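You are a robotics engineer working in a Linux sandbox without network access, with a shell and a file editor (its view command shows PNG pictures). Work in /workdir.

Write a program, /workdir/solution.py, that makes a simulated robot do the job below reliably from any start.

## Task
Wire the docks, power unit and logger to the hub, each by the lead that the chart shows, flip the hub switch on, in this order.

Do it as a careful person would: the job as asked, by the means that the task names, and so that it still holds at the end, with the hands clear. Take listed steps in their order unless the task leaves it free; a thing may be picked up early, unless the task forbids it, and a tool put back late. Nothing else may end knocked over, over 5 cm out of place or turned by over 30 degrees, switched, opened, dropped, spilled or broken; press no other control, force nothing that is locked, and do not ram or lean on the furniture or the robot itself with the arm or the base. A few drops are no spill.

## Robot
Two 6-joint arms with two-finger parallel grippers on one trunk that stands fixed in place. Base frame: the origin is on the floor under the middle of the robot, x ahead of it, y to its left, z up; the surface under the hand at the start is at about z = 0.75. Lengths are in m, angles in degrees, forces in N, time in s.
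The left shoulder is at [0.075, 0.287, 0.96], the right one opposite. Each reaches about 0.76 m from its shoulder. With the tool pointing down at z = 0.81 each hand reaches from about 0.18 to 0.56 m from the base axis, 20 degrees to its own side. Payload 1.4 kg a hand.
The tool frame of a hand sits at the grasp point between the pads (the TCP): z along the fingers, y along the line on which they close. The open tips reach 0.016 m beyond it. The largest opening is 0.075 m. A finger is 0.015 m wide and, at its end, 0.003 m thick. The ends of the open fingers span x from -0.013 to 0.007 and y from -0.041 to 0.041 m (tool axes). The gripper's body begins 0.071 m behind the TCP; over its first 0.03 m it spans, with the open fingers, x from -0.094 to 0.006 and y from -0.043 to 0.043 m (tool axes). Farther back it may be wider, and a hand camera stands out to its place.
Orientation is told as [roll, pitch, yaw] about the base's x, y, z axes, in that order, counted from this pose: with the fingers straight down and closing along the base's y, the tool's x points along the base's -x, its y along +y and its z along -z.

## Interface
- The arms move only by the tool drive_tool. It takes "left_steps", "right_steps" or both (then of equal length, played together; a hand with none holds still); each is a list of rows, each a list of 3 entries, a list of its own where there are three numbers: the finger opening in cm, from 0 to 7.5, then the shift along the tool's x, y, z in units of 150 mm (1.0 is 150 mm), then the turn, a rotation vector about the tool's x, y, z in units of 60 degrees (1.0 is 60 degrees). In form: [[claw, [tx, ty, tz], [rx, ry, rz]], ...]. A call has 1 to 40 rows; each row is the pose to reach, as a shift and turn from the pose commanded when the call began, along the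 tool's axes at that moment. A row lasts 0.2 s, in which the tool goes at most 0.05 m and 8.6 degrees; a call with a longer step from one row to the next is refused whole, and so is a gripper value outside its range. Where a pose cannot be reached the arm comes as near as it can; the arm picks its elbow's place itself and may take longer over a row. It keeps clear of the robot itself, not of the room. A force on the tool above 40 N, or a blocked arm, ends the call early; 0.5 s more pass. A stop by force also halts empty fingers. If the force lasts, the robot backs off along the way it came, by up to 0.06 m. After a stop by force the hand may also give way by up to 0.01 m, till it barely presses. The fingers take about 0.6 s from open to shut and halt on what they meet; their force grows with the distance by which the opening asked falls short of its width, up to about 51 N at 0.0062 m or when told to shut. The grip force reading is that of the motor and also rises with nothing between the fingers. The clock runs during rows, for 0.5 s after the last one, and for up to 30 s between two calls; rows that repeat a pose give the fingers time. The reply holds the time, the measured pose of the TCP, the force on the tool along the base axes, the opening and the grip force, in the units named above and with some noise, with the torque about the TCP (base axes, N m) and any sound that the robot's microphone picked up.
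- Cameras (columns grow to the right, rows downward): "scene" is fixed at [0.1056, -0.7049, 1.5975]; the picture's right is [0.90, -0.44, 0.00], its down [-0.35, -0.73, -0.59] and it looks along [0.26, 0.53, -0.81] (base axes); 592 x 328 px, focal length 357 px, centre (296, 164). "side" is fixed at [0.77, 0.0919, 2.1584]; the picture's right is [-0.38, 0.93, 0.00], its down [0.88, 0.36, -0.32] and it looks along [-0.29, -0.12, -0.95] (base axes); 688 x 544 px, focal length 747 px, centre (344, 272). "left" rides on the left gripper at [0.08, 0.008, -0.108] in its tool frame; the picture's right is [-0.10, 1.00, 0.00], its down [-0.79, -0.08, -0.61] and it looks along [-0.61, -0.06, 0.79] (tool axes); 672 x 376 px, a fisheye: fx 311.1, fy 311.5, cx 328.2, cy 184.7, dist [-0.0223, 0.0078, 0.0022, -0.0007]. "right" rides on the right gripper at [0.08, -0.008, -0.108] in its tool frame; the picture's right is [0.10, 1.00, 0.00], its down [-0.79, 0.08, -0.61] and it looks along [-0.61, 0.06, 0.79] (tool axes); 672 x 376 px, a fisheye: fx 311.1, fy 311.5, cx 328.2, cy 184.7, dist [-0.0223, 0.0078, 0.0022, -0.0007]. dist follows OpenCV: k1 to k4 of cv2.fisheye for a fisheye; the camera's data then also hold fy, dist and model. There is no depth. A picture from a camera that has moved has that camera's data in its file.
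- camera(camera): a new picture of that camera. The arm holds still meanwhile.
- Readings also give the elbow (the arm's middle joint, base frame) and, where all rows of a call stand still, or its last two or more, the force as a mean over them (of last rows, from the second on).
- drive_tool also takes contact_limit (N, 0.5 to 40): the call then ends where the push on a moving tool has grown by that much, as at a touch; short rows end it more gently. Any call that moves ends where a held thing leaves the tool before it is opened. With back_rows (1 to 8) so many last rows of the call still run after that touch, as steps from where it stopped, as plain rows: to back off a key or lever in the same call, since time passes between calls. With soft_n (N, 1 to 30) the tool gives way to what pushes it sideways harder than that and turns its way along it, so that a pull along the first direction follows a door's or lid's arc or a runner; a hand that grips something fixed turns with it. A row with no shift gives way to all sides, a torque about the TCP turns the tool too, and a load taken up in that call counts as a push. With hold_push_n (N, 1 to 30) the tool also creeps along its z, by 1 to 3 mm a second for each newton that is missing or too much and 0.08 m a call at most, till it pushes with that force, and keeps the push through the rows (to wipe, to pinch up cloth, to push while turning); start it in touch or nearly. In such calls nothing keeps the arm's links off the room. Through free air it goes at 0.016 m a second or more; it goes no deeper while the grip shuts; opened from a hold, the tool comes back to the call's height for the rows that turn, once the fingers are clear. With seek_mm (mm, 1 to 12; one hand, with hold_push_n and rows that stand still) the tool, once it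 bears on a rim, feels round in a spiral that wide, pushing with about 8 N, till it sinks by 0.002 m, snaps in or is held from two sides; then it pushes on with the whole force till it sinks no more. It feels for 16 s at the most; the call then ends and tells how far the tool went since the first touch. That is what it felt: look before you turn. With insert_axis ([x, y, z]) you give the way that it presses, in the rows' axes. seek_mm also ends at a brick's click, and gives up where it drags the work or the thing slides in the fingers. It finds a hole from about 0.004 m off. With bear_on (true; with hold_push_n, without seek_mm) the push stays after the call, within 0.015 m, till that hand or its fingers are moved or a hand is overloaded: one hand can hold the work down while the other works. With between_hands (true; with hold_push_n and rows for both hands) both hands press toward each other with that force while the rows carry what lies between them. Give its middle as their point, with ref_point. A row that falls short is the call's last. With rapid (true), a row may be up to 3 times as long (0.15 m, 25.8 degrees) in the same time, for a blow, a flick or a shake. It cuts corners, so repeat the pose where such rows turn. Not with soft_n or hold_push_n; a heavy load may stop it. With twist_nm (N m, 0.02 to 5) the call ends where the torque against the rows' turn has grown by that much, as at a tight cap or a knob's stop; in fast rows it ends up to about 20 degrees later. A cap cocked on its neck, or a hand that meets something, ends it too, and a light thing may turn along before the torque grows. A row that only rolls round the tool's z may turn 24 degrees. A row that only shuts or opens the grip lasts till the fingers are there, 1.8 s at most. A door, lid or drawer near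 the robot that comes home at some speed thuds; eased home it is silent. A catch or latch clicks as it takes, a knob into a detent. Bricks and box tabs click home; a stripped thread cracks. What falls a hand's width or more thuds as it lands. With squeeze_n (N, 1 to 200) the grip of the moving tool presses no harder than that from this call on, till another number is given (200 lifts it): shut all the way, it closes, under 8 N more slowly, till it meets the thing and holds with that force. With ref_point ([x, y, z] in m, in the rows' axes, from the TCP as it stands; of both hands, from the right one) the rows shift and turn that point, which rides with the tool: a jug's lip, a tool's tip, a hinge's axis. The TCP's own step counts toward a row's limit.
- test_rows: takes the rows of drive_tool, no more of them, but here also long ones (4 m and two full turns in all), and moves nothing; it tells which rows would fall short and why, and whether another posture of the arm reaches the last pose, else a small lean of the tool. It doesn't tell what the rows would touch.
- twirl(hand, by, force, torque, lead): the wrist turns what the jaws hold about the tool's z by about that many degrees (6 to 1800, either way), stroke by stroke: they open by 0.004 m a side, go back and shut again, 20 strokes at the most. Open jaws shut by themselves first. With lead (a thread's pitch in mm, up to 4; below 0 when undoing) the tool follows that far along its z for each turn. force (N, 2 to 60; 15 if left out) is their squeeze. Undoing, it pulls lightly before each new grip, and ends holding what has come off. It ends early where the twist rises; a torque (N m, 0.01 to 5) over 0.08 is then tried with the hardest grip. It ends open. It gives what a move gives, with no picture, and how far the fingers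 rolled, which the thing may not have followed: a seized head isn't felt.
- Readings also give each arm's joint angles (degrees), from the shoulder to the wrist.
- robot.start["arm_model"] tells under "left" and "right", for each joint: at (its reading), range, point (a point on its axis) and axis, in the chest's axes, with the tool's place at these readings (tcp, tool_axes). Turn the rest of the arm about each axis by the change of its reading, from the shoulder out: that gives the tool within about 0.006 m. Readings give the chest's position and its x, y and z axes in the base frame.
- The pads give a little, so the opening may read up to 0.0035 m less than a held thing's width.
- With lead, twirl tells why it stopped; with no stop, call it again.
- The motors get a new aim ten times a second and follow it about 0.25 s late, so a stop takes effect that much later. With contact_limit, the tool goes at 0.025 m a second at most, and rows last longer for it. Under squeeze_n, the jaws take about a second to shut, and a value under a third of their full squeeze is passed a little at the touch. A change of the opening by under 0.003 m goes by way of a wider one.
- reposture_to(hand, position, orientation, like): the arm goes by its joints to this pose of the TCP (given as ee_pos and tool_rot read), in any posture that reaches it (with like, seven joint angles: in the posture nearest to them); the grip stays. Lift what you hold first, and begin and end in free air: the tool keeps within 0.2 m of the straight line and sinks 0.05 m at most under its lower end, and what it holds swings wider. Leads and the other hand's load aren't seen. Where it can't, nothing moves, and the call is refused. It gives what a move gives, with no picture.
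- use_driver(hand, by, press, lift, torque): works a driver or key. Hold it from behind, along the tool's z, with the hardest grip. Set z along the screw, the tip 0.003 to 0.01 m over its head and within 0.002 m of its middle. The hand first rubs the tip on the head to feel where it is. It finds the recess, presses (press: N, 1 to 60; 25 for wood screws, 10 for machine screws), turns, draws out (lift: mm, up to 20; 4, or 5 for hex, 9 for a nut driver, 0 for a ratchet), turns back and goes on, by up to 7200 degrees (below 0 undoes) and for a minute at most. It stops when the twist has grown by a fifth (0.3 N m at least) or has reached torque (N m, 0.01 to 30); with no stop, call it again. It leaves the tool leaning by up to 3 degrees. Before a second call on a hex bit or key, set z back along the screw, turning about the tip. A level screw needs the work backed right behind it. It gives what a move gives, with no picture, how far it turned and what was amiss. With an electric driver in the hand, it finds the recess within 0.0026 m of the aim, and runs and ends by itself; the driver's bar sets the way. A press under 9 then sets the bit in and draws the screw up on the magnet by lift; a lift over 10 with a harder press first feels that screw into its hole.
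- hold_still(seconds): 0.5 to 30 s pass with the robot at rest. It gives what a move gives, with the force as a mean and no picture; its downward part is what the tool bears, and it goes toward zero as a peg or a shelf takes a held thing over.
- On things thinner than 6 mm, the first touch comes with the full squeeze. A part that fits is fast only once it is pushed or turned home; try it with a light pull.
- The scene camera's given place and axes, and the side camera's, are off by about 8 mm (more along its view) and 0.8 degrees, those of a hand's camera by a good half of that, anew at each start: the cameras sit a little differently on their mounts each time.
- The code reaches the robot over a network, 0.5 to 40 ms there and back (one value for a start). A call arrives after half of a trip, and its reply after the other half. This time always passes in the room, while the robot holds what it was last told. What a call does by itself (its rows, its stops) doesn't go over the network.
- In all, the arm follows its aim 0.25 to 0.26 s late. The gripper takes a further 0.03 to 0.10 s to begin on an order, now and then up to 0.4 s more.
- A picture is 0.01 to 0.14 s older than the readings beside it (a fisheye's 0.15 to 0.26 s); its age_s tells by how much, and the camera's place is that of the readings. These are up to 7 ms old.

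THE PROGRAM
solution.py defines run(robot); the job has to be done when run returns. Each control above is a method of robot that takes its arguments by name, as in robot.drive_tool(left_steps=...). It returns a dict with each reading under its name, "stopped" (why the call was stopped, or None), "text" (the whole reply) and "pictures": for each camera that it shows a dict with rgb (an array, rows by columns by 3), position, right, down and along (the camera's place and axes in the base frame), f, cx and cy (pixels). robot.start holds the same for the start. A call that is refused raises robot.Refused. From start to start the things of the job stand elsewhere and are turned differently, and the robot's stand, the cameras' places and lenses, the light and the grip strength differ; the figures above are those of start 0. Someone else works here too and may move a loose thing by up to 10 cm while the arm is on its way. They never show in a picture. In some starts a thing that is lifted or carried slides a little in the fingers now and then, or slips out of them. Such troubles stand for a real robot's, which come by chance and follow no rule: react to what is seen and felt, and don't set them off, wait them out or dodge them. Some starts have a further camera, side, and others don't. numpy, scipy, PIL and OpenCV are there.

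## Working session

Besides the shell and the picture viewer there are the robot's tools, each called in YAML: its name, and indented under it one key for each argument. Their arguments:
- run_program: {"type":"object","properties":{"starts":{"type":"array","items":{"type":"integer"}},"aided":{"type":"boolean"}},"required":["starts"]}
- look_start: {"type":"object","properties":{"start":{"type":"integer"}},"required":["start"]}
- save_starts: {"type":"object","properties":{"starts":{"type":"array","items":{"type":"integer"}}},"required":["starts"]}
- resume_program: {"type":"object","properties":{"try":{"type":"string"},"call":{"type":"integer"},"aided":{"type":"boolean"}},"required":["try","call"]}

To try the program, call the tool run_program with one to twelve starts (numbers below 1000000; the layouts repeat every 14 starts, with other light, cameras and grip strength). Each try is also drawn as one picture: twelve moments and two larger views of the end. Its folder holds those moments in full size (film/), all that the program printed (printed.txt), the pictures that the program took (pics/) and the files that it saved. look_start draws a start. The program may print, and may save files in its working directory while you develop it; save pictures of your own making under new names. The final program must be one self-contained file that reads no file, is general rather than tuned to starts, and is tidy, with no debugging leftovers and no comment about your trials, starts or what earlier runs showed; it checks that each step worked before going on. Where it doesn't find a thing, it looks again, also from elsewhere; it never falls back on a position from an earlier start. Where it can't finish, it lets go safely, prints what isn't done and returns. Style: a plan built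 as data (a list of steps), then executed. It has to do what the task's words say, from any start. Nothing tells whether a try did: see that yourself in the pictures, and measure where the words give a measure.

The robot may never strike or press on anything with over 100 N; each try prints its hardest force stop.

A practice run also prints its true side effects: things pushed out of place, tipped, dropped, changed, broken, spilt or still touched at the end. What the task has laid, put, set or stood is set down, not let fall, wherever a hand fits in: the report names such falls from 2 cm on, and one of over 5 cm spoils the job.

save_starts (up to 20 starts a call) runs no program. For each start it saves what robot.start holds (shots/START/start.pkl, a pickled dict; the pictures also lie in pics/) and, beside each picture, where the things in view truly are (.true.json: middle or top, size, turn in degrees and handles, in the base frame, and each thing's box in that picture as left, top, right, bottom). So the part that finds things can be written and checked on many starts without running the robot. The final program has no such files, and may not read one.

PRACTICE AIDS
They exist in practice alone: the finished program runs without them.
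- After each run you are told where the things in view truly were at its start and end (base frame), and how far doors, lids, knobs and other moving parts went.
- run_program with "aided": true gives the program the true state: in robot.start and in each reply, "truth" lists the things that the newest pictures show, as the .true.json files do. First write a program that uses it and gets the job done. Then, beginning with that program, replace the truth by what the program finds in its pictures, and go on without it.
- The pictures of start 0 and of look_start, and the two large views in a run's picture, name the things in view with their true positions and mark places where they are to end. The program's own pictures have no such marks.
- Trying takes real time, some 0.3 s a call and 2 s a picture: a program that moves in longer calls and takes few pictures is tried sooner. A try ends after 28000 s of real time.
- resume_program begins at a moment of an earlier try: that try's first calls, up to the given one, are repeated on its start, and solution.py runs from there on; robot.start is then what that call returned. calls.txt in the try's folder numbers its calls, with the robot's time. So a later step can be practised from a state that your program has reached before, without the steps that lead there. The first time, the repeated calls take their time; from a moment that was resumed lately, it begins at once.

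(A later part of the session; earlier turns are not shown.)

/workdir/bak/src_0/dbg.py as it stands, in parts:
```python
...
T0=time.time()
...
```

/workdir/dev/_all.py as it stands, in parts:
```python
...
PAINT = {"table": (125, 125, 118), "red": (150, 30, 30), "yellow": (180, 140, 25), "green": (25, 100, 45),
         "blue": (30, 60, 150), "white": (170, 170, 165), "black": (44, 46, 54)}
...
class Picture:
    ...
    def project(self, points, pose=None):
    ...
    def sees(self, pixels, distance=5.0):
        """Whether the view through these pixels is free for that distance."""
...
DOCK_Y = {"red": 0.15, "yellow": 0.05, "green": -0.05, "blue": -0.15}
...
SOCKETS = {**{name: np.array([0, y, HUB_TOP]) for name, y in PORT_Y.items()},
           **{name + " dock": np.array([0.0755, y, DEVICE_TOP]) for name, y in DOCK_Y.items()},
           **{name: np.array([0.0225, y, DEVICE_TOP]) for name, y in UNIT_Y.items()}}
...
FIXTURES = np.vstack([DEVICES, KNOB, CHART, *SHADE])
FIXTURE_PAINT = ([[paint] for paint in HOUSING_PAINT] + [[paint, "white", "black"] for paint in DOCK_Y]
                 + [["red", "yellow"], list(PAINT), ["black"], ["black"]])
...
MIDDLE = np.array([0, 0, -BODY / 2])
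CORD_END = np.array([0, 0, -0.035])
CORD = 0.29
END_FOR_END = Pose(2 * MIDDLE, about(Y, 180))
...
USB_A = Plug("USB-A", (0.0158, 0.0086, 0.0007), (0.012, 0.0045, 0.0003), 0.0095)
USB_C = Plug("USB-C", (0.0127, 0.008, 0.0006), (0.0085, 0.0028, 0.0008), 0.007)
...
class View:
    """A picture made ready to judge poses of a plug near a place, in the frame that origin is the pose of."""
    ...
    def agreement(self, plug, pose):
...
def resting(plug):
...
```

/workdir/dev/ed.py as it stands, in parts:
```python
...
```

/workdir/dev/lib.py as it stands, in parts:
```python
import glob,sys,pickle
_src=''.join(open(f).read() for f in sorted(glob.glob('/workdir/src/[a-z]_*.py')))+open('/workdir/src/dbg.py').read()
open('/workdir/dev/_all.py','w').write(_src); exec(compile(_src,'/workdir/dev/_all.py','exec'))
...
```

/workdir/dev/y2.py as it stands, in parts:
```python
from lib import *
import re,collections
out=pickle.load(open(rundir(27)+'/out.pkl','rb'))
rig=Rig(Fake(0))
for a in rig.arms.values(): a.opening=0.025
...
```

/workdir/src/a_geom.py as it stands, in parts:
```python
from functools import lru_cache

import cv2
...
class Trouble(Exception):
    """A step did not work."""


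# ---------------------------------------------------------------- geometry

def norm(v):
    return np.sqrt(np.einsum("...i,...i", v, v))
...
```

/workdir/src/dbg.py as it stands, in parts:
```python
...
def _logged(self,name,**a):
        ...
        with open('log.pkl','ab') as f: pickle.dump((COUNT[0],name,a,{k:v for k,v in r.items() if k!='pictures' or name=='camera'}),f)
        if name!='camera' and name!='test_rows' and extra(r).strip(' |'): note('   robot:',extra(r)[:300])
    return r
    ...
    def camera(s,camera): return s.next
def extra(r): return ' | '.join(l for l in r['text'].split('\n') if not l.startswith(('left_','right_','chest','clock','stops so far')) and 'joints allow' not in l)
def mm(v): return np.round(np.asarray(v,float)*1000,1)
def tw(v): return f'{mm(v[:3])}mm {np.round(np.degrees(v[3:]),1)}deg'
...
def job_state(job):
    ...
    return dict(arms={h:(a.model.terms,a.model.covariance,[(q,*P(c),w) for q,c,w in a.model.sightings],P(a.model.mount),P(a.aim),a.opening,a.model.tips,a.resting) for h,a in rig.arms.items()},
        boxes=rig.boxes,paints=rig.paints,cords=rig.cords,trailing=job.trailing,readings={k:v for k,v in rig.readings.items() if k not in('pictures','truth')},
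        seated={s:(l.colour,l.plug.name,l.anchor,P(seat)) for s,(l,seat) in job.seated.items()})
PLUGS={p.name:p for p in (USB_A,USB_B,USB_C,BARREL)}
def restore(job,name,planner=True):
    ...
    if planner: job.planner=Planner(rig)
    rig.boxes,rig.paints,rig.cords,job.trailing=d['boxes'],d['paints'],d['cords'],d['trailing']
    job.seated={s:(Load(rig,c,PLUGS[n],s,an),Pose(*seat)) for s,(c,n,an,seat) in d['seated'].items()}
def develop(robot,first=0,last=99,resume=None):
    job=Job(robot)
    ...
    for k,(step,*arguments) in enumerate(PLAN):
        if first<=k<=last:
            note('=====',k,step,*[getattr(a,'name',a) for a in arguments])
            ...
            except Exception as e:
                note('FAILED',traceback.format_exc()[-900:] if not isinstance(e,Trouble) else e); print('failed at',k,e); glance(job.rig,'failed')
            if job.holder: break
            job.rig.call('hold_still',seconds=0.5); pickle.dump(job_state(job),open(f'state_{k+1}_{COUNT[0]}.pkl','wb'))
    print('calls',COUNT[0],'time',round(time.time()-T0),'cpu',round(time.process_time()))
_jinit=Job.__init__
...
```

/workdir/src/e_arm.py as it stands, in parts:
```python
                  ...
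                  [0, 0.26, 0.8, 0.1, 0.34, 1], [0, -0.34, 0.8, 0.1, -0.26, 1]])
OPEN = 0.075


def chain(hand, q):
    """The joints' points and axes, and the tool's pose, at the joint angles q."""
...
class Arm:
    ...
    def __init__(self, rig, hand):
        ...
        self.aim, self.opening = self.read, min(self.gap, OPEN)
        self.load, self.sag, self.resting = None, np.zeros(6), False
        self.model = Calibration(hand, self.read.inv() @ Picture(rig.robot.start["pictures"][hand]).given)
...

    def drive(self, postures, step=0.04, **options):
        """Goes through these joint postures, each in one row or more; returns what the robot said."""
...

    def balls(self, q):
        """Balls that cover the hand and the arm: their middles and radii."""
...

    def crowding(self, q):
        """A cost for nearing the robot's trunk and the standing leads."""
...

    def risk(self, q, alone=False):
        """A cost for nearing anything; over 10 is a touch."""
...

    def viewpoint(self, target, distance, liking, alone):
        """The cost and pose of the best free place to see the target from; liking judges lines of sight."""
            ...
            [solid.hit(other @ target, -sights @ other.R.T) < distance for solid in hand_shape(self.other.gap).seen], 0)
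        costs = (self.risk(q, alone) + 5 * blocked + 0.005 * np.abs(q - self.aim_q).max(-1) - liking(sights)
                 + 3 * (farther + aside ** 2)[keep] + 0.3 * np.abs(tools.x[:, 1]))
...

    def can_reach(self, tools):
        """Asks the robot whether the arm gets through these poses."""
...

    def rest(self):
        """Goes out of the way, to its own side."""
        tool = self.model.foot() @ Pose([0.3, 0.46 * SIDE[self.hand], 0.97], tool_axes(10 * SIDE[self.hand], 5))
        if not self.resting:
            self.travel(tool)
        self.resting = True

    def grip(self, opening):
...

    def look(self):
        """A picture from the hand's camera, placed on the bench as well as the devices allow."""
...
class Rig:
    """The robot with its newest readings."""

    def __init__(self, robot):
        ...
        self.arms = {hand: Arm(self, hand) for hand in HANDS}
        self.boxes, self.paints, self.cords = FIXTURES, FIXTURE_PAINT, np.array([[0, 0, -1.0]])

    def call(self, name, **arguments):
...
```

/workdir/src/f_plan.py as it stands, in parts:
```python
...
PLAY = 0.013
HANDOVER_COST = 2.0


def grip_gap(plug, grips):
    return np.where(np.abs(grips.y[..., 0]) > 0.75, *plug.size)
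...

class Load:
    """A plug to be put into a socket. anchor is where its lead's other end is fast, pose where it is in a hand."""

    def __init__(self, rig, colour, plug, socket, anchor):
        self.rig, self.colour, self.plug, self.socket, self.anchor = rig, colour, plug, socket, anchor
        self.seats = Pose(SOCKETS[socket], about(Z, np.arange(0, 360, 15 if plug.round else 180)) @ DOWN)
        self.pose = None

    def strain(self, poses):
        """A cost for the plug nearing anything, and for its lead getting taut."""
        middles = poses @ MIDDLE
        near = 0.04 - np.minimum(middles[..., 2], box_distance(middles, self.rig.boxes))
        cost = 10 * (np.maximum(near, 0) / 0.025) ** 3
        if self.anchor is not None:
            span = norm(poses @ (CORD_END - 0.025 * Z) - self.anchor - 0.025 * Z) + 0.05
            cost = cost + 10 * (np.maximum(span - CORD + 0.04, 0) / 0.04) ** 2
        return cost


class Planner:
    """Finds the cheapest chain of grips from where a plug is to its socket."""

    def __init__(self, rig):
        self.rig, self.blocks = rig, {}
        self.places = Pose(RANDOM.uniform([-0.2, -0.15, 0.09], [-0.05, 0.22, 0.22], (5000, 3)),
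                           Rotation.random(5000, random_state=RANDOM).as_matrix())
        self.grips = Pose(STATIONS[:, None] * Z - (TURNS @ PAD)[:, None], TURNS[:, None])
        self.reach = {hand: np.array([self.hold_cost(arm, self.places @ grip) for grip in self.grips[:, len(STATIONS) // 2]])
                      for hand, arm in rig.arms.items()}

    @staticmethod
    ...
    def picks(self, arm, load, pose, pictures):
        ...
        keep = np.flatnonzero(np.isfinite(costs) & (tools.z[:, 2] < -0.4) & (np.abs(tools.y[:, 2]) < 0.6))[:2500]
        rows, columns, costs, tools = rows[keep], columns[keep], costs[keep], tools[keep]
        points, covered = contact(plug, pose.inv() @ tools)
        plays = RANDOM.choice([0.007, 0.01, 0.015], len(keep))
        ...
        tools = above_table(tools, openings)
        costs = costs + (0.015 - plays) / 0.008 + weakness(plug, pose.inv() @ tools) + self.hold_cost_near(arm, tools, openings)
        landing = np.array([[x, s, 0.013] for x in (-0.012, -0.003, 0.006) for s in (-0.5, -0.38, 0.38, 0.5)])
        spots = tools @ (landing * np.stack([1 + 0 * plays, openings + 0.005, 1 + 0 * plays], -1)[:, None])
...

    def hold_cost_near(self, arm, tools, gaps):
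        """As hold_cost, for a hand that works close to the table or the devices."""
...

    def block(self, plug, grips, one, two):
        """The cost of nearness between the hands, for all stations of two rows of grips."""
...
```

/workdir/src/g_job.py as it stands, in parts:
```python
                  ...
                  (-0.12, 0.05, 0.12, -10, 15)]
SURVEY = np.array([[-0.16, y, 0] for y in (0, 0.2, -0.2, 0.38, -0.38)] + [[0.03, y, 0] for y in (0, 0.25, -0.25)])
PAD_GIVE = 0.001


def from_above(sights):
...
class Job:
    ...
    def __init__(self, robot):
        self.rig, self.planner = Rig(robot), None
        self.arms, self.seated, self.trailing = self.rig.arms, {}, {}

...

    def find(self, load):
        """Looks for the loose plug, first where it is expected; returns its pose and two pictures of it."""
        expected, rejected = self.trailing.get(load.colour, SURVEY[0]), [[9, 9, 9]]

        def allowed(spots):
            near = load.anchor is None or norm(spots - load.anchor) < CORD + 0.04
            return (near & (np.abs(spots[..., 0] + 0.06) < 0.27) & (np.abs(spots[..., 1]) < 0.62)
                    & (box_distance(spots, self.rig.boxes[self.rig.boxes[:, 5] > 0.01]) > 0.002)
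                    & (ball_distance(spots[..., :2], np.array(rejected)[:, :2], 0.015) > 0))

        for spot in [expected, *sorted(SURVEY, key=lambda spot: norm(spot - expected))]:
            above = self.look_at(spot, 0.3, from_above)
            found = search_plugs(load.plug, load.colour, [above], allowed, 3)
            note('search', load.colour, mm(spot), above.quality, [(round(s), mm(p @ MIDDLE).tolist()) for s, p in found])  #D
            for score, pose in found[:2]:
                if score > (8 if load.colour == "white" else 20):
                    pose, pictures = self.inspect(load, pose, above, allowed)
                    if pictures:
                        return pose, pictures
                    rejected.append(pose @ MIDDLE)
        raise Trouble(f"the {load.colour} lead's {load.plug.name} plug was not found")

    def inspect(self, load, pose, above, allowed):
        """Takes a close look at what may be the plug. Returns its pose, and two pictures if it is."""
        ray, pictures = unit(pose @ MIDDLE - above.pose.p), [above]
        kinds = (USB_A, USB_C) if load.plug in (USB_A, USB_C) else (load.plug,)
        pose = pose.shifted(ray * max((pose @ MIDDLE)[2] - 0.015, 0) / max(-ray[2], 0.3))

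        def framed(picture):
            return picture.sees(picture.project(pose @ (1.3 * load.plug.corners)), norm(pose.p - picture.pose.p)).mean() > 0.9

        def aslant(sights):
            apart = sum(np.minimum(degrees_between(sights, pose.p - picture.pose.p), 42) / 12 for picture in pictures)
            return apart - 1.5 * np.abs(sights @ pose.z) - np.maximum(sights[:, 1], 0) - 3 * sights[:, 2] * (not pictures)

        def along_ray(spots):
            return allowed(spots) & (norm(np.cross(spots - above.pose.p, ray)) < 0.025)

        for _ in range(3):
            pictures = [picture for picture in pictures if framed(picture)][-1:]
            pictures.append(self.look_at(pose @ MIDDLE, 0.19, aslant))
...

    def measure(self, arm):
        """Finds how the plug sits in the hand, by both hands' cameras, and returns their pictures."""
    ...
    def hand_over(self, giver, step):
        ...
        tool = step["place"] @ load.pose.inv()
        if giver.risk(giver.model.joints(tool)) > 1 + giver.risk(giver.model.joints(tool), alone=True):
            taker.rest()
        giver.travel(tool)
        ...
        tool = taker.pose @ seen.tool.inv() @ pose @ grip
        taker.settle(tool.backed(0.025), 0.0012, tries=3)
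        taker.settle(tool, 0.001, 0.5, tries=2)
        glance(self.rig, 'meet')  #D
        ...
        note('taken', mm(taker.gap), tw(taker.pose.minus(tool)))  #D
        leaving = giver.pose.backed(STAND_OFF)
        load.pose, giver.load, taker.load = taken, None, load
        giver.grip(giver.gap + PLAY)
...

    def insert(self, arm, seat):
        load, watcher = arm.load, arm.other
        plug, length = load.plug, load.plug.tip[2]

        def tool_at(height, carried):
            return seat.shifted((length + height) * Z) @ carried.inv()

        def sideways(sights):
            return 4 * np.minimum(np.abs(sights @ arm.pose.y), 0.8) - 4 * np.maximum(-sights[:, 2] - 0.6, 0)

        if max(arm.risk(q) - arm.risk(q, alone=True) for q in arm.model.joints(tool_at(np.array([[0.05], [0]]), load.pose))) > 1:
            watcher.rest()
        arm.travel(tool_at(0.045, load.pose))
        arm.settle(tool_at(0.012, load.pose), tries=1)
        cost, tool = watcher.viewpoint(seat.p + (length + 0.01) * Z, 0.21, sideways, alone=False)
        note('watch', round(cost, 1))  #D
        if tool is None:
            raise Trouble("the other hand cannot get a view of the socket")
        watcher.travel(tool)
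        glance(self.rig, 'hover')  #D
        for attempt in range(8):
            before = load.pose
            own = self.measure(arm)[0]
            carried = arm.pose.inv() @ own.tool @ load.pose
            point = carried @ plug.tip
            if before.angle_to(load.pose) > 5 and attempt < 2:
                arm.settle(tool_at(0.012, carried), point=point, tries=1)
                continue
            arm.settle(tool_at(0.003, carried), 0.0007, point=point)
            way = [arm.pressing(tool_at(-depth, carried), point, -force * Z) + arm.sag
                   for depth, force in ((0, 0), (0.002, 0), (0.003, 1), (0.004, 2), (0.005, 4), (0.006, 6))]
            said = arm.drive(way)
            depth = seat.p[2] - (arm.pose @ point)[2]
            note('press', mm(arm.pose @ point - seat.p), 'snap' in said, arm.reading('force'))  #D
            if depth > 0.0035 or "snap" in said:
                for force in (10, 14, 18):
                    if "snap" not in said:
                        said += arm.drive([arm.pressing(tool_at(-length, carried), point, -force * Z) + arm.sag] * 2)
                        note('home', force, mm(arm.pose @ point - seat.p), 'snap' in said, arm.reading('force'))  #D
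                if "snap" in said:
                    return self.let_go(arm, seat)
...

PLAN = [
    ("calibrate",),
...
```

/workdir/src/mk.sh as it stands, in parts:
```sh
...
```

View /workdir/view/a.png

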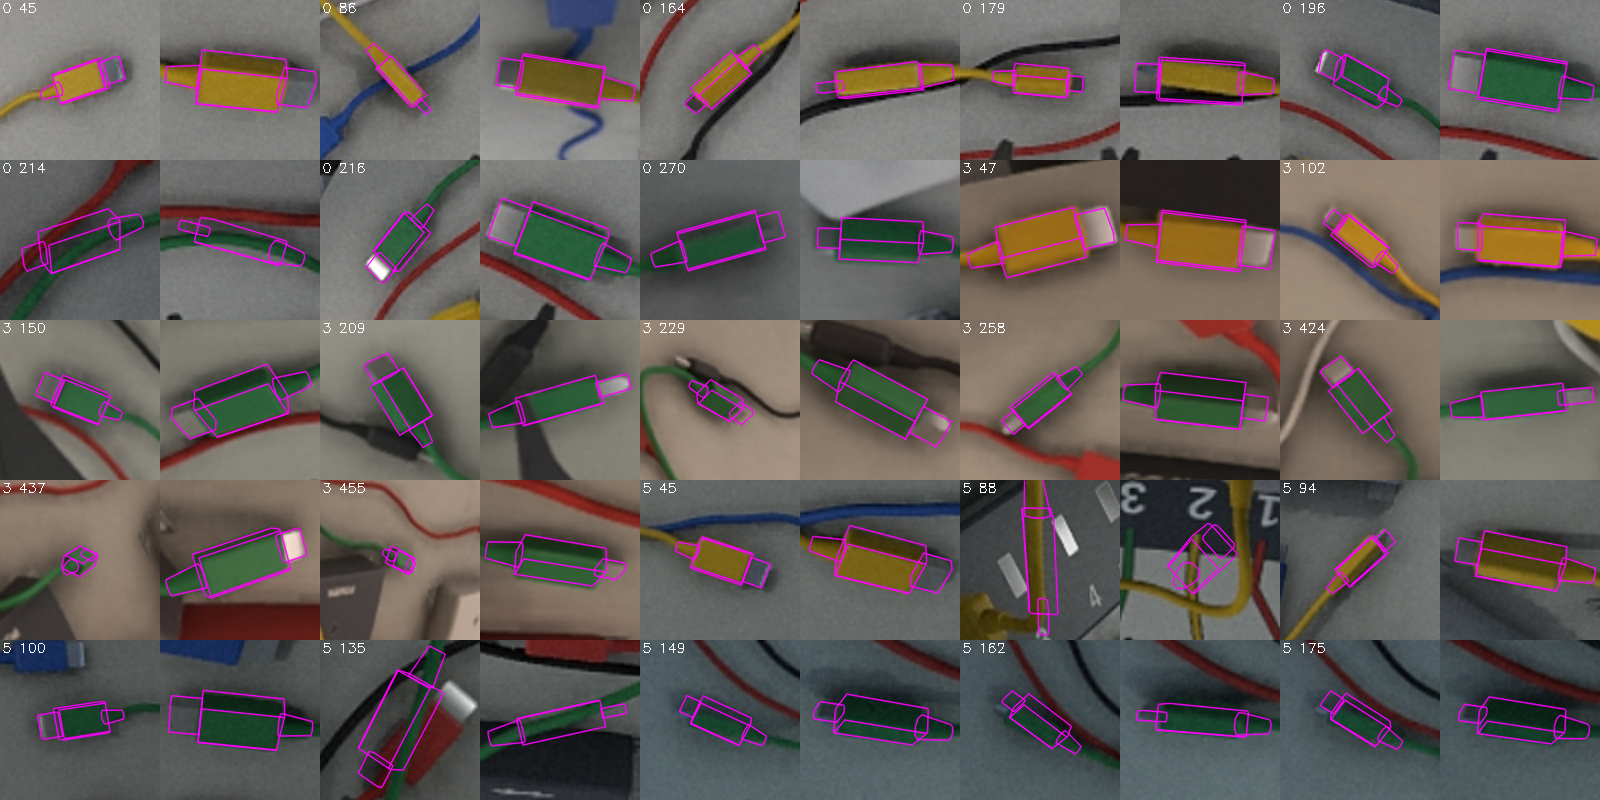

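```bash
cd /workdir/dev && cat > p3.py <<'EOF'
from ed import *
sub('a_geom.py','from functools import lru_cache\n','import re\nfrom functools import lru_cache\n')
sub('e_arm.py','OPEN = 0.075\n','OPEN = 0.075\nFENCE = 0.56  # the arms keep this near to the hub on either side\nNOWHERE = np.array([[0, 0, -9.0]])\n')
sub('e_arm.py','self.load, self.sag, self.resting = None, np.zeros(6), False','self.load, self.sag, self.resting, self.failures = None, np.zeros(6), False, []')
between('e_arm.py','    def drive(self','    def balls(self','''    def drive(self, postures, step=0.04, pressing=False):
        """Goes through these joint postures, each in one row or more; returns what the robot said."""
        rows, last = [], self.aim_q
        for q in np.clip(postures, np.minimum(JOINT_LOW, last), np.maximum(JOINT_HIGH, last)):
            path = chain(self.hand, np.linspace(last, q, 9))[2]
            change = path[1:].minus(path[:-1])
            count = int(8 * max(norm(change[:, :3]).max() / step, np.degrees(norm(change[:, 3:]).max()) / 8)) + 1
            rows += list(np.linspace(last, q, count + 1)[1:])
            last = q
        said, self.resting = "", False
        for first in range(0, len(rows), 40):
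            reads = chain(self.hand, np.array(rows[first:first + 40]))[2]
            short = re.search(r"\\(row (\\d+): ([^;]*)", self.rig.call("test_rows", **self.rows(reads))["text"])
            if short:
                if "other arm" not in short[2]:
                    self.failures += [(rows[first + int(short[1]) - 1], 12)] * 2
                raise Obstructed(f"the {self.hand} arm cannot go there: {short[2]}")
            reply = self.rig.call("drive_tool", **self.rows(reads))
            said += reply["text"]
            self.aim = self.read if reply["stopped"] else reads[-1]
            if self.load:
                self.load.follow(self.pose @ self.load.pose)
            if reply["stopped"] and not (pressing and "blocked" in reply["stopped"]):
                raise Trouble(reply["stopped"])
        return said

    def grip(self, opening):
        self.opening = opening
        if self.rig.call("drive_tool", **self.rows(Pose.join([self.aim] * 2)))["stopped"]:
            self.aim = self.read
        return self.gap

''')
between('e_arm.py','    def crowding(self','    def risk(self','''    def crowding(self, q, lead=NOWHERE):
        """A cost for nearing the trunk, the fence, the standing leads, a loose lead, and postures that failed."""
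        middles, radii = self.balls(q)
        trunk = (box_distance(self.model.foot().inv() @ middles, TRUNK) - radii)[..., :-3].min(-1)
        fence = (np.abs(middles[..., 1]) + radii)[..., :-3].max(-1) - FENCE
        cost = np.minimum(np.maximum(0.032 - trunk, 0) / 0.01, 3) ** 2 + (np.maximum(fence, 0) / 0.01) ** 2
        for points, margin, weight in ((self.rig.cords, 0.01, 50), (lead, 0.015, 150)):
            cost = cost + weight * np.maximum(margin + radii - ball_distance(middles, points, 0), 0).max(-1)
        return cost + sum(3 * np.exp(-dot(q - failed, q - failed) / width ** 2) for failed, width in self.failures)

''')
between('e_arm.py','    def risk(self','    def viewpoint(self','''    def risk(self, q, alone=False, lead=NOWHERE):
        """A cost for nearing anything; over 10 is a touch."""
        return self.nearness(q, alone) + self.crowding(q, lead)

    def nearness(self, q, alone=False):
        """The part of the risk that comes from the table, the devices and the other arm."""
        middles, radii = self.balls(q)
        gaps = np.minimum(middles[..., 2], box_distance(middles, self.rig.boxes))
        if not alone:
            gaps = np.minimum(gaps, ball_distance(middles, *self.other.balls(self.other.q)))
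        return 10 * (np.maximum(0.03 - (gaps - radii).min(-1), 0) / 0.03) ** 3

    def travel(self, tool):
        """Goes to a pose through free air, by the best of many ways."""
        goal, count = self.model.joints(tool), 120
        for scatter in (1, 1.5, 2):
            start = self.aim_q
            shares = (RANDOM.uniform(0, 0.5, (count, 2)) + [0, 0.5])[..., None]
            detour = RANDOM.normal([-0.015, 0, 0.06], 0.05, (count, 1, 3)) + RANDOM.normal(0, 0.025, (count, 2, 3))
            vias = self.model.tool(start + shares * (goal - start))
            vias = vias.shifted(detour * np.linspace(0, 1.5 * scatter, count)[:, None, None])
            ways = np.concatenate([np.tile(start, (count, 1, 1)), self.model.joints(vias), np.tile(goal, (count, 1, 1))], 1)
            path = np.linspace(ways[:, :-1], ways[:, 1:], 7, axis=2).reshape(count, -1, 6)
            near, tools = self.nearness(path), self.model.tool(path)
            if self.load:
                near = near + self.load.strain(tools @ self.load.pose)
            risks = near + self.crowding(path, NOWHERE if self.load else self.rig.lead)
            lengths = norm(np.diff(tools.p, axis=1)) + 0.002 * np.abs(np.diff(path, axis=1)).max(-1)
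            costs = (lengths * (3 + 10 * risks[:, 1:])).sum(1) + risks.max(1)
            costs[(self.model.room(vias).min(1) < 1) | (near.max(1) > max(10, near[0, [0, -1]].max() + 1))] = np.inf
            best = costs.argmin()
            note(self.hand, 'travel', mm(tool.p), best, round(costs[best], 1), risks[best, [0, -1]].round(1), round(risks[best].max(), 1))  #D
            if np.isfinite(costs[best]):
                with suppress(Obstructed):
                    self.drive([*ways[best, 1:], *self.shaken(goal)[3:]], 0.03 if self.load else 0.04)
                    self.sag = np.zeros(6)
                    return
        self.failures.append((goal, 20))
        raise Trouble(f"the {self.hand} arm has no free way")

''')
sub('a_geom.py','from functools','from contextlib import suppress\nfrom functools')
sub('a_geom.py','''    """A step did not work."""
''','''    """A step did not work."""


class Obstructed(Trouble):
    """The robot would be in its own way, so the move was not made."""
''')
sub('e_arm.py','costs = (self.risk(q, alone) + 5 * blocked','costs = (self.risk(q, alone, self.rig.lead) + 5 * blocked')
between('e_arm.py','    def can_reach(self','    def look(self','''    def rest(self):
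        """Goes out of the way, up in front of its shoulder."""
        if not self.resting:
            self.travel(self.model.foot() @ Pose([0.29, 0.33 * SIDE[self.hand], 1.0], tool_axes(0, 5)))
        self.resting = True

''')
sub('e_arm.py','''        self.boxes, self.paints, self.cords = FIXTURES, FIXTURE_PAINT, np.array([[0, 0, -1.0]])
''','''        self.boxes, self.paints, self.cords, self.lead = FIXTURES, FIXTURE_PAINT, NOWHERE, NOWHERE
''')
sub('e_arm.py','''    """The robot with its newest readings."""''','''    """The robot with its newest readings, and what is in its way: boxes, standing leads and the loose lead."""''')

between('f_plan.py','class Load:','class Planner:','''class Load:
    """A plug to be put into a socket.

    spot is where it is thought to be on the bench, and pose where it is in the hand that holds it.
    far is the other end of its lead, which is either fast in a socket or trails over the table.
    """

    def __init__(self, rig, colour, plug, socket):
        self.rig, self.colour, self.plug, self.socket = rig, colour, plug, socket
        self.seats = Pose(SOCKETS[socket], about(Z, np.arange(0, 360, 15 if plug.round else 180)) @ DOWN)
        self.spot, self.pose, self.far, self.fast = SURVEY[0], None, None, False

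    def follow(self, pose):
        """Notes where the plug is now, and returns the likely course of its lead."""
        rear, self.spot = pose @ CORD_END, pose.p * [1, 1, 0]
        if not self.fast:
            away = (-pose.z if self.far is None else self.far - rear) * [1, 1, 0]
            self.far = rear * [1, 1, 0] + unit(away) * min(norm(away), np.sqrt(max(TAUT ** 2 - rear[2] ** 2, 0)))
        self.rig.lead = slack_lead(rear, -pose.z, self.far, Z if self.fast else unit((rear - self.far) * [1, 1, 0]))[3:]

    def strain(self, poses):
        """A cost for the plug nearing anything, and for its lead getting taut or being dragged."""
        middles = poses @ MIDDLE
        near = 0.04 - np.minimum(middles[..., 2], box_distance(middles, self.rig.boxes))
        span = norm(poses @ (CORD_END - 0.025 * Z) - self.far - 0.025 * Z) + 0.05
        pull = np.maximum(span - CORD + 0.04, 0)
        return 10 * (np.maximum(near, 0) / 0.025) ** 3 + (10 * (pull / 0.04) ** 2 if self.fast else 4 * pull)


''')
sub('f_plan.py','HANDOVER_COST = 2.0\n','HANDOVER_COST = 2.0\nTAUT = 0.26\nSURVEY = np.array([[-0.16, y, 0] for y in (0, 0.2, -0.2, 0.36, -0.36)] + [[0.03, y, 0] for y in (0, 0.25, -0.25)])\n')
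sub('f_plan.py','''        rows, columns, costs, tools = rows[keep], columns[keep], costs[keep], tools[keep]
''','''        if not len(keep):
            return [[]]
        rows, columns, costs, tools = rows[keep], columns[keep], costs[keep], tools[keep]
''')
sub('f_plan.py','+ self.hold_cost_near(arm, tools, openings)\n','+ self.hold_cost_near(arm, tools, openings, self.rig.lead)\n')
between('f_plan.py','    def hold_cost_near(','    def block(','''    def hold_cost_near(self, arm, tools, gaps, lead=NOWHERE):
        """As hold_cost, for a hand that works close to the table or the devices."""
        cost = cramp(np.minimum(arm.model.room(tools), arm.model.room(tools.backed(STAND_OFF))))
        fine = np.isfinite(cost)
        if fine.any():
            tools, gaps = tools[fine], np.broadcast_to(gaps, cost.shape)[fine]
            room = np.minimum(clearance(tools, gaps, self.rig.boxes), clearance(tools.backed(0.02), gaps, self.rig.boxes))
            cost[fine] += (np.where(room > -0.001, (np.maximum(0.005 - room, 0) / 0.003) ** 2, np.inf)
                           + arm.crowding(arm.model.joints(tools), lead)
                           + 0.3 * arm.risk(arm.model.joints(tools.backed(STAND_OFF)), True, lead))
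        return cost

    def seatings(self, arm, load, grips, weak):
        """For each grip: the cost of putting the plug in with it, and the best way round for the plug."""
        costs = np.full((len(load.seats),) + weak.shape, np.inf)
        slants = np.degrees(np.arctan2(grips.x[..., 2], grips.z[..., 2]))
        usable = np.isfinite(weak) & (slants > 20) & (slants < 68)
        grips = grips[usable]
        for k, seat in enumerate(load.seats):
            tools = seat @ grips
            give = np.abs(arm.pressing(tools, PAD, -14 * Z) - arm.model.joints(tools)).max(-1)
            costs[k][usable] = (self.hold_cost_near(arm, tools, grip_gap(load.plug, grips) + 0.009) + weak[usable]
                                + cramp(arm.model.room(tools.shifted(0.04 * Z))) + (np.maximum(give - 6, 0) / 2.5) ** 2)
        return costs.min(0), costs.argmin(0)

''')

sub('g_job.py','SURVEY = np.array([[-0.16, y, 0] for y in (0, 0.2, -0.2, 0.38, -0.38)] + [[0.03, y, 0] for y in (0, 0.25, -0.25)])\n','''FLEX = 0.00035  # how far the arm yields unseen for each newton that it presses with
FEELERS = 0.001 * np.array([[0, 0, 0], [0, 0, 0], [0, 1, 0], [0, -1, 0], [1, 0, 0], [-1, 0, 0]])
''')
sub('g_job.py','self.arms, self.seated, self.trailing = self.rig.arms, {}, {}','self.arms, self.seated, self.arches = self.rig.arms, {}, {}')
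between('g_job.py','    def find(self','    def measure(self','''    def find(self, load):
        """Looks for the loose plug, first where it is expected; returns its pose and two pictures of it."""
        rejected = [[9, 9, 9]]

        def allowed(spots):
            near = not load.fast or norm(spots - load.far) < CORD + 0.04
            return (near & (np.abs(spots[..., 0] + 0.06) < 0.27) & (np.abs(spots[..., 1]) < FENCE)
                    & (box_distance(spots, self.rig.boxes[self.rig.boxes[:, 5] > 0.01]) > 0.002)
                    & (ball_distance(spots[..., :2], np.array(rejected)[:, :2], 0.015) > 0))

        places = [spot for spot in SURVEY if not load.fast or norm(spot - load.far) < CORD + 0.05]
        for spot in [load.spot, *sorted(places, key=lambda spot: norm(spot - load.spot))]:
            above = self.look_at(spot, 0.3, from_above)
            found = search_plugs(load.plug, load.colour, [above], allowed, 4)
            note('search', load.colour, mm(spot), above.quality, [(round(s), mm(p @ MIDDLE).round().tolist()) for s, p in found])  #D
            for score, pose in found[:2]:
                if score > (8 if load.colour == "white" else 20):
                    pose, pictures = self.inspect(load, pose, above, allowed)
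                    if pictures:
                        return pose, pictures
                    rejected.append(pose @ MIDDLE)
        raise Trouble(f"the {load.colour} lead's {load.plug.name} plug was not found")

    def trace(self, load, pose, pictures):
        """Notes the course of a lead that stands in a socket and has its loose plug at this pose."""
        if load.fast:
            self.rig.lead = trace_lead(slack_lead(pose @ CORD_END, -pose.z, load.far, Z), load.colour, pictures)[3:]

    def inspect(self, load, pose, above, allowed):
        """Takes a close look at what may be the plug. Returns its pose, and two pictures if it is."""
        ray, pictures = unit(pose @ MIDDLE - above.pose.p), [above]
        kinds = (USB_A, USB_C) if load.colour in DOCK_Y and not load.fast else (load.plug,)
        pose = pose.shifted(ray * max((pose @ MIDDLE)[2] - 0.015, 0) / max(-ray[2], 0.3))
        self.trace(load, pose, pictures)

        def framed(picture):
            return picture.sees(picture.project(pose @ (1.3 * load.plug.corners)), norm(pose.p - picture.pose.p)).mean() > 0.9

        def aslant(sights):
            apart = sum(np.minimum(degrees_between(sights, pose.p - picture.pose.p), 40) / 12 for picture in pictures)
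            steep = np.minimum(-sights[:, 2], 0.65 if pictures else 1)
            return apart + 5 * steep - 1.5 * np.abs(sights @ pose.z) - np.maximum(sights[:, 1], 0)

        def along_ray(spots):
            return allowed(spots) & (norm(np.cross(spots - above.pose.p, ray)) < 0.025)

        for _ in range(3):
            pictures = [picture for picture in pictures if framed(picture)][-1:]
            pictures.append(self.look_at(pose @ MIDDLE, 0.2, aslant))
            starts = [pose] + [pose for _, pose in search_plugs(load.plug, load.colour, pictures, along_ray, 1)]
            views = [View(picture, load.colour, starts[-1] @ MIDDLE) for picture in pictures]
            fits = [(*fit_plug(plug, views, start, [0.002, 0.002, 0.002, 8, 8, 20], resting(plug), 12, 150), plug)
                    for plug in kinds for start in (*starts, starts[-1] @ END_FOR_END)]
            pose, _, plug = max(fits, key=lambda fit: fit[1])
            fill = [view.agreement(plug, pose)[0] for view in views]
            note('inspect', plug.name, desc(pose), [round(f[1]) for f in fits], np.round([view.agreement(plug, pose) for view in views], 2).tolist(), pictures[-1].quality)  #D
            show('inspect', views, plug, pose, starts[-1])  #D
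            if fill[-1] < LEAST_FILL[load.colour] and framed(pictures[-1]):
                break
            if sum(map(framed, pictures)) == 2 and fill[0] > LEAST_FILL[load.colour] - 0.4:
                return pose, pictures if plug is load.plug else None
        return pose, None

    def pick(self, load):
        plug = load.plug
        pose, pictures = self.find(load)
        load.follow(pose)
        self.trace(load, pose, [self.above, *pictures])
        move = self.planner.plan(load, pose, pictures=pictures)
        arm, tool = move["arm"], move["tool"]
        arm.other.rest()
        arm.opening, grip = move["opening"], pose.inv() @ tool
        arm.travel(tool.backed(STAND_OFF))
        arm.failures.append((arm.model.joints(tool), 25))
        views = [View(picture, load.colour, pose @ MIDDLE, slack=slack)
                 for picture, slack in zip([*pictures, arm.look()], (0.0015, 0.001, 0.0003))]
        pose = fit_plug(plug, views, pose, [0.0015, 0.0015, 0.0015, 4, 4, 8], resting(plug))[0]
        note('pregrasp', desc(pose), np.round(views[-1].agreement(plug, pose), 2), 'grip slant', degrees_between(grip.z, Z).round(), mm(grip @ PAD), mm(arm.opening))  #D
        show('pregrasp', views, plug, pose, pose)  #D
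        if views[-1].agreement(plug, pose)[0] < LEAST_FILL[load.colour] - 0.5:
            raise Trouble(f"the {load.colour} plug is no longer where it was")
        tool = above_table(pose @ grip, arm.opening)
        arm.settle(tool.backed(0.015), 0.0015, tries=3)
        arm.settle(tool.backed(0.004), 0.0015, 0.5, tries=1)
        if (tool @ FINGERTIP)[2] < 0.008:
            arm.drive([arm.pressing(tool.backed(-0.002), FINGERTIP, -force * Z) + arm.sag for force in (0, 1, 2)])
        else:
            arm.settle(tool, shake=0.5, tries=1)
        note('at grasp', tw(arm.pose.minus(tool)))  #D
        gap = arm.grip(0)
        note('gap', mm(gap))  #D
        load.pose, arm.load = pinched(plug, tool.inv() @ pose, gap)[0], load
        arm.failures.pop()
        arm.slide(tool.backed(STAND_OFF))

''')
sub('g_job.py','            above = self.look_at(spot, 0.3, from_above)\n','            above = self.above = self.look_at(spot, 0.3, from_above)\n')
sub('g_job.py','PAD_GIVE = 0.001\n','PAD_GIVE = 0.001\nLEAST_FILL = {**dict.fromkeys(PAINT, 0.2), "white": -0.3}\n')
sub('g_job.py','''        if giver.risk(giver.model.joints(tool)) > 1 + giver.risk(giver.model.joints(tool), alone=True):
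''','''        if giver.nearness(giver.model.joints(tool)) > 1 + giver.nearness(giver.model.joints(tool), alone=True):
''')
sub('g_job.py','''        taker.settle(tool.backed(0.025), 0.0012, tries=3)
''','''        taker.failures.append((taker.model.joints(tool), 25))
        taker.settle(tool.backed(0.025), 0.0012, tries=3)
''')
sub('g_job.py','''        leaving = giver.pose.backed(STAND_OFF)
''','''        taker.failures.pop()
        leaving = giver.pose.backed(STAND_OFF)
''')
between('g_job.py','    def insert(self','PLAN = [','''    def insert(self, arm, seat):
        load, watcher = arm.load, arm.other
        plug, length = load.plug, load.plug.tip[2]

        def tool_at(height, carried):
            return seat.shifted((length + height) * Z) @ carried.inv()

        def sideways(sights):
            return 4 * np.minimum(np.abs(sights @ arm.pose.y), 0.8) - 4 * np.maximum(-sights[:, 2] - 0.6, 0)

        descent = arm.model.joints(tool_at(np.array([[0.05], [0]]), load.pose))
        if (arm.nearness(descent) - arm.nearness(descent, alone=True)).max() > 1:
            watcher.rest()
        arm.travel(tool_at(0.045, load.pose))
        arm.settle(tool_at(0.012, load.pose), tries=1)
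        cost, tool = watcher.viewpoint(seat.p + (length + 0.01) * Z, 0.225, sideways, alone=False)
        note('watch', round(cost, 1))  #D
        if tool is None:
            raise Trouble("the other hand cannot get a view of the socket")
        watcher.travel(tool)
        glance(self.rig, 'hover')  #D
        for feeler in FEELERS:
            for _ in range(3):
                before, own = load.pose, self.measure(arm)[0]
                carried = arm.pose.inv() @ own.tool @ load.pose
                point = carried @ plug.tip
                if before.angle_to(load.pose) < 5:
                    break
                if self.planner.seatings(arm, load, Pose.join([load.pose.inv()]), np.zeros(1))[0] > 12:
                    raise Trouble(f"the {load.colour} plug has turned in the fingers")
                arm.settle(tool_at(0.012, carried), point=point, tries=1)
            arm.settle(tool_at(0.003, carried).shifted(feeler), 0.0007, point=point)
            way = [arm.pressing(tool_at(-depth, carried).shifted(feeler), point, -force * Z) + arm.sag
                   for depth, force in ((0, 0), (0.002, 0), (0.003, 1), (0.004, 2), (0.005, 4), (0.006, 6))]
            said = arm.drive(way, pressing=True)
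            note('press', mm(arm.pose @ point - seat.p), 'snap' in said, arm.reading('force'))  #D
            for force, pressed in ((10, 6), (14, 10), (18, 14), (22, 18)):
                if "snap" in said or "blocked" in said or seat.p[2] - (arm.pose @ point)[2] < 0.0012 + FLEX * pressed:
                    break
                said = arm.drive([arm.pressing(tool_at(-length, carried), point, -force * Z) + arm.sag] * 2, pressing=True)
                note('home', force, mm(arm.pose @ point - seat.p), 'snap' in said, arm.reading('force'))  #D
            if "snap" in said:
                return self.let_go(arm, seat)
            keep = load.pose; self.measure(arm); load.pose = keep  #D
            arm.drive([way[1], way[0]])
            arm.settle(tool_at(0.008, carried), point=point, tries=1)
        arm.failures.append((arm.q, 25))
        raise Trouble(f"the {load.colour} plug did not go into the socket {load.socket}")

    def let_go(self, arm, seat):
        load = arm.load
        load.follow(seat)
        self.seated[load.socket], arm.load = (load, seat), None
        self.note_obstacles()
        arm.drive([arm.q + arm.sag] * 2)
        leaving = arm.pose.backed(STAND_OFF)
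        arm.grip(arm.gap + 0.01)
        arm.slide(leaving)
        show('seated', [View(a.look(), load.colour, seat.p) for a in (arm, arm.other)], load.plug, seat, seat)  #D
        glance(self.rig, 'done')  #D

    def note_obstacles(self):
        rig, plugs = self.rig, self.seated.values()
        rig.boxes = np.vstack([FIXTURES] + [[*seat.p[:2] - load.plug.size / 2, 0, *seat.p[:2] + load.plug.size / 2, seat.p[2] - CORD_END[2]]
                                            for load, seat in plugs])
        rig.paints = FIXTURE_PAINT + [[load.colour] for load, _ in plugs]
        rig.cords = np.vstack([NOWHERE, *self.arches.values()])

    def lay_down(self, arm):
        """Sets the plug down on the table in front of the hub."""
        load, count = arm.load, 3000
        tools = Pose(RANDOM.uniform([-0.17, -0.3, 0], [-0.09, 0.3, 0], (count, 3)),
                     tool_axes(RANDOM.uniform(-180, 180, count), RANDOM.uniform(-35, 50, count)))
        tools = above_table(tools.shifted((0.003 - (tools @ load.pose @ load.plug.corners)[..., 2].min(1))[:, None] * Z), arm.gap)
        plugs = tools @ load.pose
        costs = (self.planner.hold_cost_near(arm, tools, arm.gap + PLAY) + load.strain(plugs.shifted(0.04 * Z))
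                 + 3 * np.abs(plugs.z[:, 2]) + 2 * dot(plugs.z, unit(load.far - plugs.p)) + 5 * norm(tools.p - arm.pose.p))
        tool = tools[costs.argmin()]
        arm.other.rest()
        arm.travel(tool.backed(STAND_OFF))
        arm.slide(tool)
        arm.load = None
        arm.grip(arm.gap + PLAY)
        arm.slide(tool.backed(STAND_OFF))

    @property
    def holder(self):
        return next((arm for arm in self.arms.values() if arm.load), None)

    def get_clear(self):
        """After trouble: opens the empty hands, and takes both away from what they are near."""
        for arm in sorted(self.arms.values(), key=lambda arm: arm.load is not None):
            if arm.load and arm.grip(0) < 0.001:
                arm.load = None
            if not arm.load and arm.opening < arm.gap + 0.005:
                arm.grip(min(max(arm.gap + PLAY, 0.02), OPEN))
            ways = [arm.pose.backed(0.05), arm.pose.shifted(0.04 * Z), arm.pose.backed(0.02)][bool(arm.load):]
            for way in ways if arm.nearness(arm.q) > 3 else []:
                with suppress(Trouble):
                    if arm.model.room(way) > 1:
                        arm.slide(way)
                        break

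    def plug_in(self, colour, plug, socket):
        """Brings one end of a lead into its socket, trying again after trouble."""
        load, troubles, held = Load(self.rig, colour, plug, socket), 0, 0
        for first, seat in self.seated.values():
            if first.colour == colour:
                load.spot, load.far, load.fast = first.far * [1, 1, 0], seat @ CORD_END, True
        for arm in self.arms.values():
            arm.failures.clear()
        while socket not in self.seated and troubles < 12:
            try:
                if self.holder and held > 6:
                    self.lay_down(self.holder)
                if not self.holder:
                    held = 0
                    self.pick(load)
                held += 1
                move = self.planner.plan(load, self.holder.pose @ load.pose, self.holder)
                if move["passes"]:
                    self.hand_over(self.holder, move["passes"][0])
                else:
                    self.insert(self.holder, move["seat"])
                troubles += held == 7
            except Trouble as trouble:
                note('TROUBLE', trouble)  #D
                glance(self.rig, 'trouble')  #D
                troubles, held = troubles + 1, held + 1
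                self.get_clear()
        if socket not in self.seated:
            raise Trouble(f"the {colour} plug did not get into the socket {socket}")
        if load.fast:
            self.arches[colour], self.rig.lead = self.rig.lead[::2], NOWHERE
            self.note_obstacles()


''')
EOF
python3 p3.py && python3 - <<'EOF'
import re
s=open('/workdir/src/dbg.py').read()
s=s.replace("boxes=rig.boxes,paints=rig.paints,cords=rig.cords,trailing=job.trailing,","lead=rig.lead,arches=job.arches,")
s=s.replace("(l.colour,l.plug.name,l.anchor,P(seat))","(l.colour,l.plug.name,l.far,P(seat))")
i=s.index("    rig.boxes,rig.paints,rig.cords,job.trailing=d["); j=s.index("def develop")
s=s[:i]+'''    rig.lead,job.arches=d.get('lead',NOWHERE),d.get('arches',{})
    for s,(c,n,far,seat) in d['seated'].items():
        l=Load(rig,c,PLUGS[n],s); l.far=far; job.seated[s]=l,Pose(*seat)
    job.note_obstacles()
'''+s[j:]
s=s.replace("def develop(robot,first=0,last=99,resume=None):","def develop(robot,first=0,last=99,resume=None,skip=()):").replace("if first<=k<=last:","if first<=k<=last and k not in skip:")
s=s.replace("""        if name!='camera' and name!='test_rows' and extra(r).strip(' |')""","""        if name=='test_rows' and 'short' in r['text']: note('   test:',extra(r)[:160])
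        if name!='camera' and name!='test_rows' and extra(r).strip(' |')""")
s=s.replace("""def extra(r): return ' | '.join(l for l in r['text'].split('\\n') if not l.startswith(('left_','right_','chest','clock','stops so far'))""","""def extra(r): return ' | '.join(l for l in r['text'].split('\\n') if not l.startswith(('left_','right_','chest','clock','stops so far'))""")
s=s.replace("print('calls',COUNT[0],'time',round(time.time()-T0),'cpu',round(time.process_time()))","import resource; print('calls',COUNT[0],'time',round(time.time()-T0),'cpu',round(time.process_time()),'MB',resource.getrusage(0).ru_maxrss//1024)")
s=s.replace("print('failed at',k,e); glance(job.rig,'failed')","print('failed at',k,e); glance(job.rig,'failed'); break")
open('/workdir/src/dbg.py','w').write(s)
EOF
cd /workdir && src/mk.sh 'first=0,last=12' && cat > dev/y6.py <<'EOF'
from lib import *
job=Job(Fake(0)); restore(job,glob.glob(rundir(24,0)+'/state_1_*')[0])
f=glob.glob(rundir(24,0)+'/show/0045*inspect.pkl')[0]; views,plug,pose,g=load_show(f)
load=Load(job.rig,'yellow',USB_A,'2'); load.follow(pose); print(load.far)
t=time.time(); m=job.planner.plan(load,pose,pictures=[v.picture for v in views]); print(time.time()-t)
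a=m['arm']; load.pose=m['tool'].inv()@pose; a.load=load
print(job.planner.seatings(a, load, Pose.join([load.pose.inv()]), np.zeros(1)))
print(job.planner.seatings(a.other, load, Pose.join([m['passes'][0]['grips'][4]]), np.zeros(1)))
for a in job.arms.values():
    T=a.model.foot() @ Pose([0.29, 0.33 * SIDE[a.hand], 1.0], tool_axes(0, 5)); print(a.model.joints(T),a.model.room(T),a.risk(a.model.joints(T)))
EOF
cd dev && python3 y6.py
```

```text
[-0.173  -0.3776  0.    ]
plan right 1 7.0 start 0.7 seat 1.1 4 ('right', ((-90), (3), (-1.0)), ((45), (2), (-23.0)), (0.0), (2.6), (0.6))
1.7851998805999756
(array([inf]), array([0]))
(array([0.4613]), array([1]))
[ -6.3027  -4.5512 103.2797  72.1583  90.3726  -5.0016] 15.809100061426506 0.0
[ -6.9018  -3.4956 102.5548  78.0748  88.3332  -7.8082] 9.883569074843024 0.0
```

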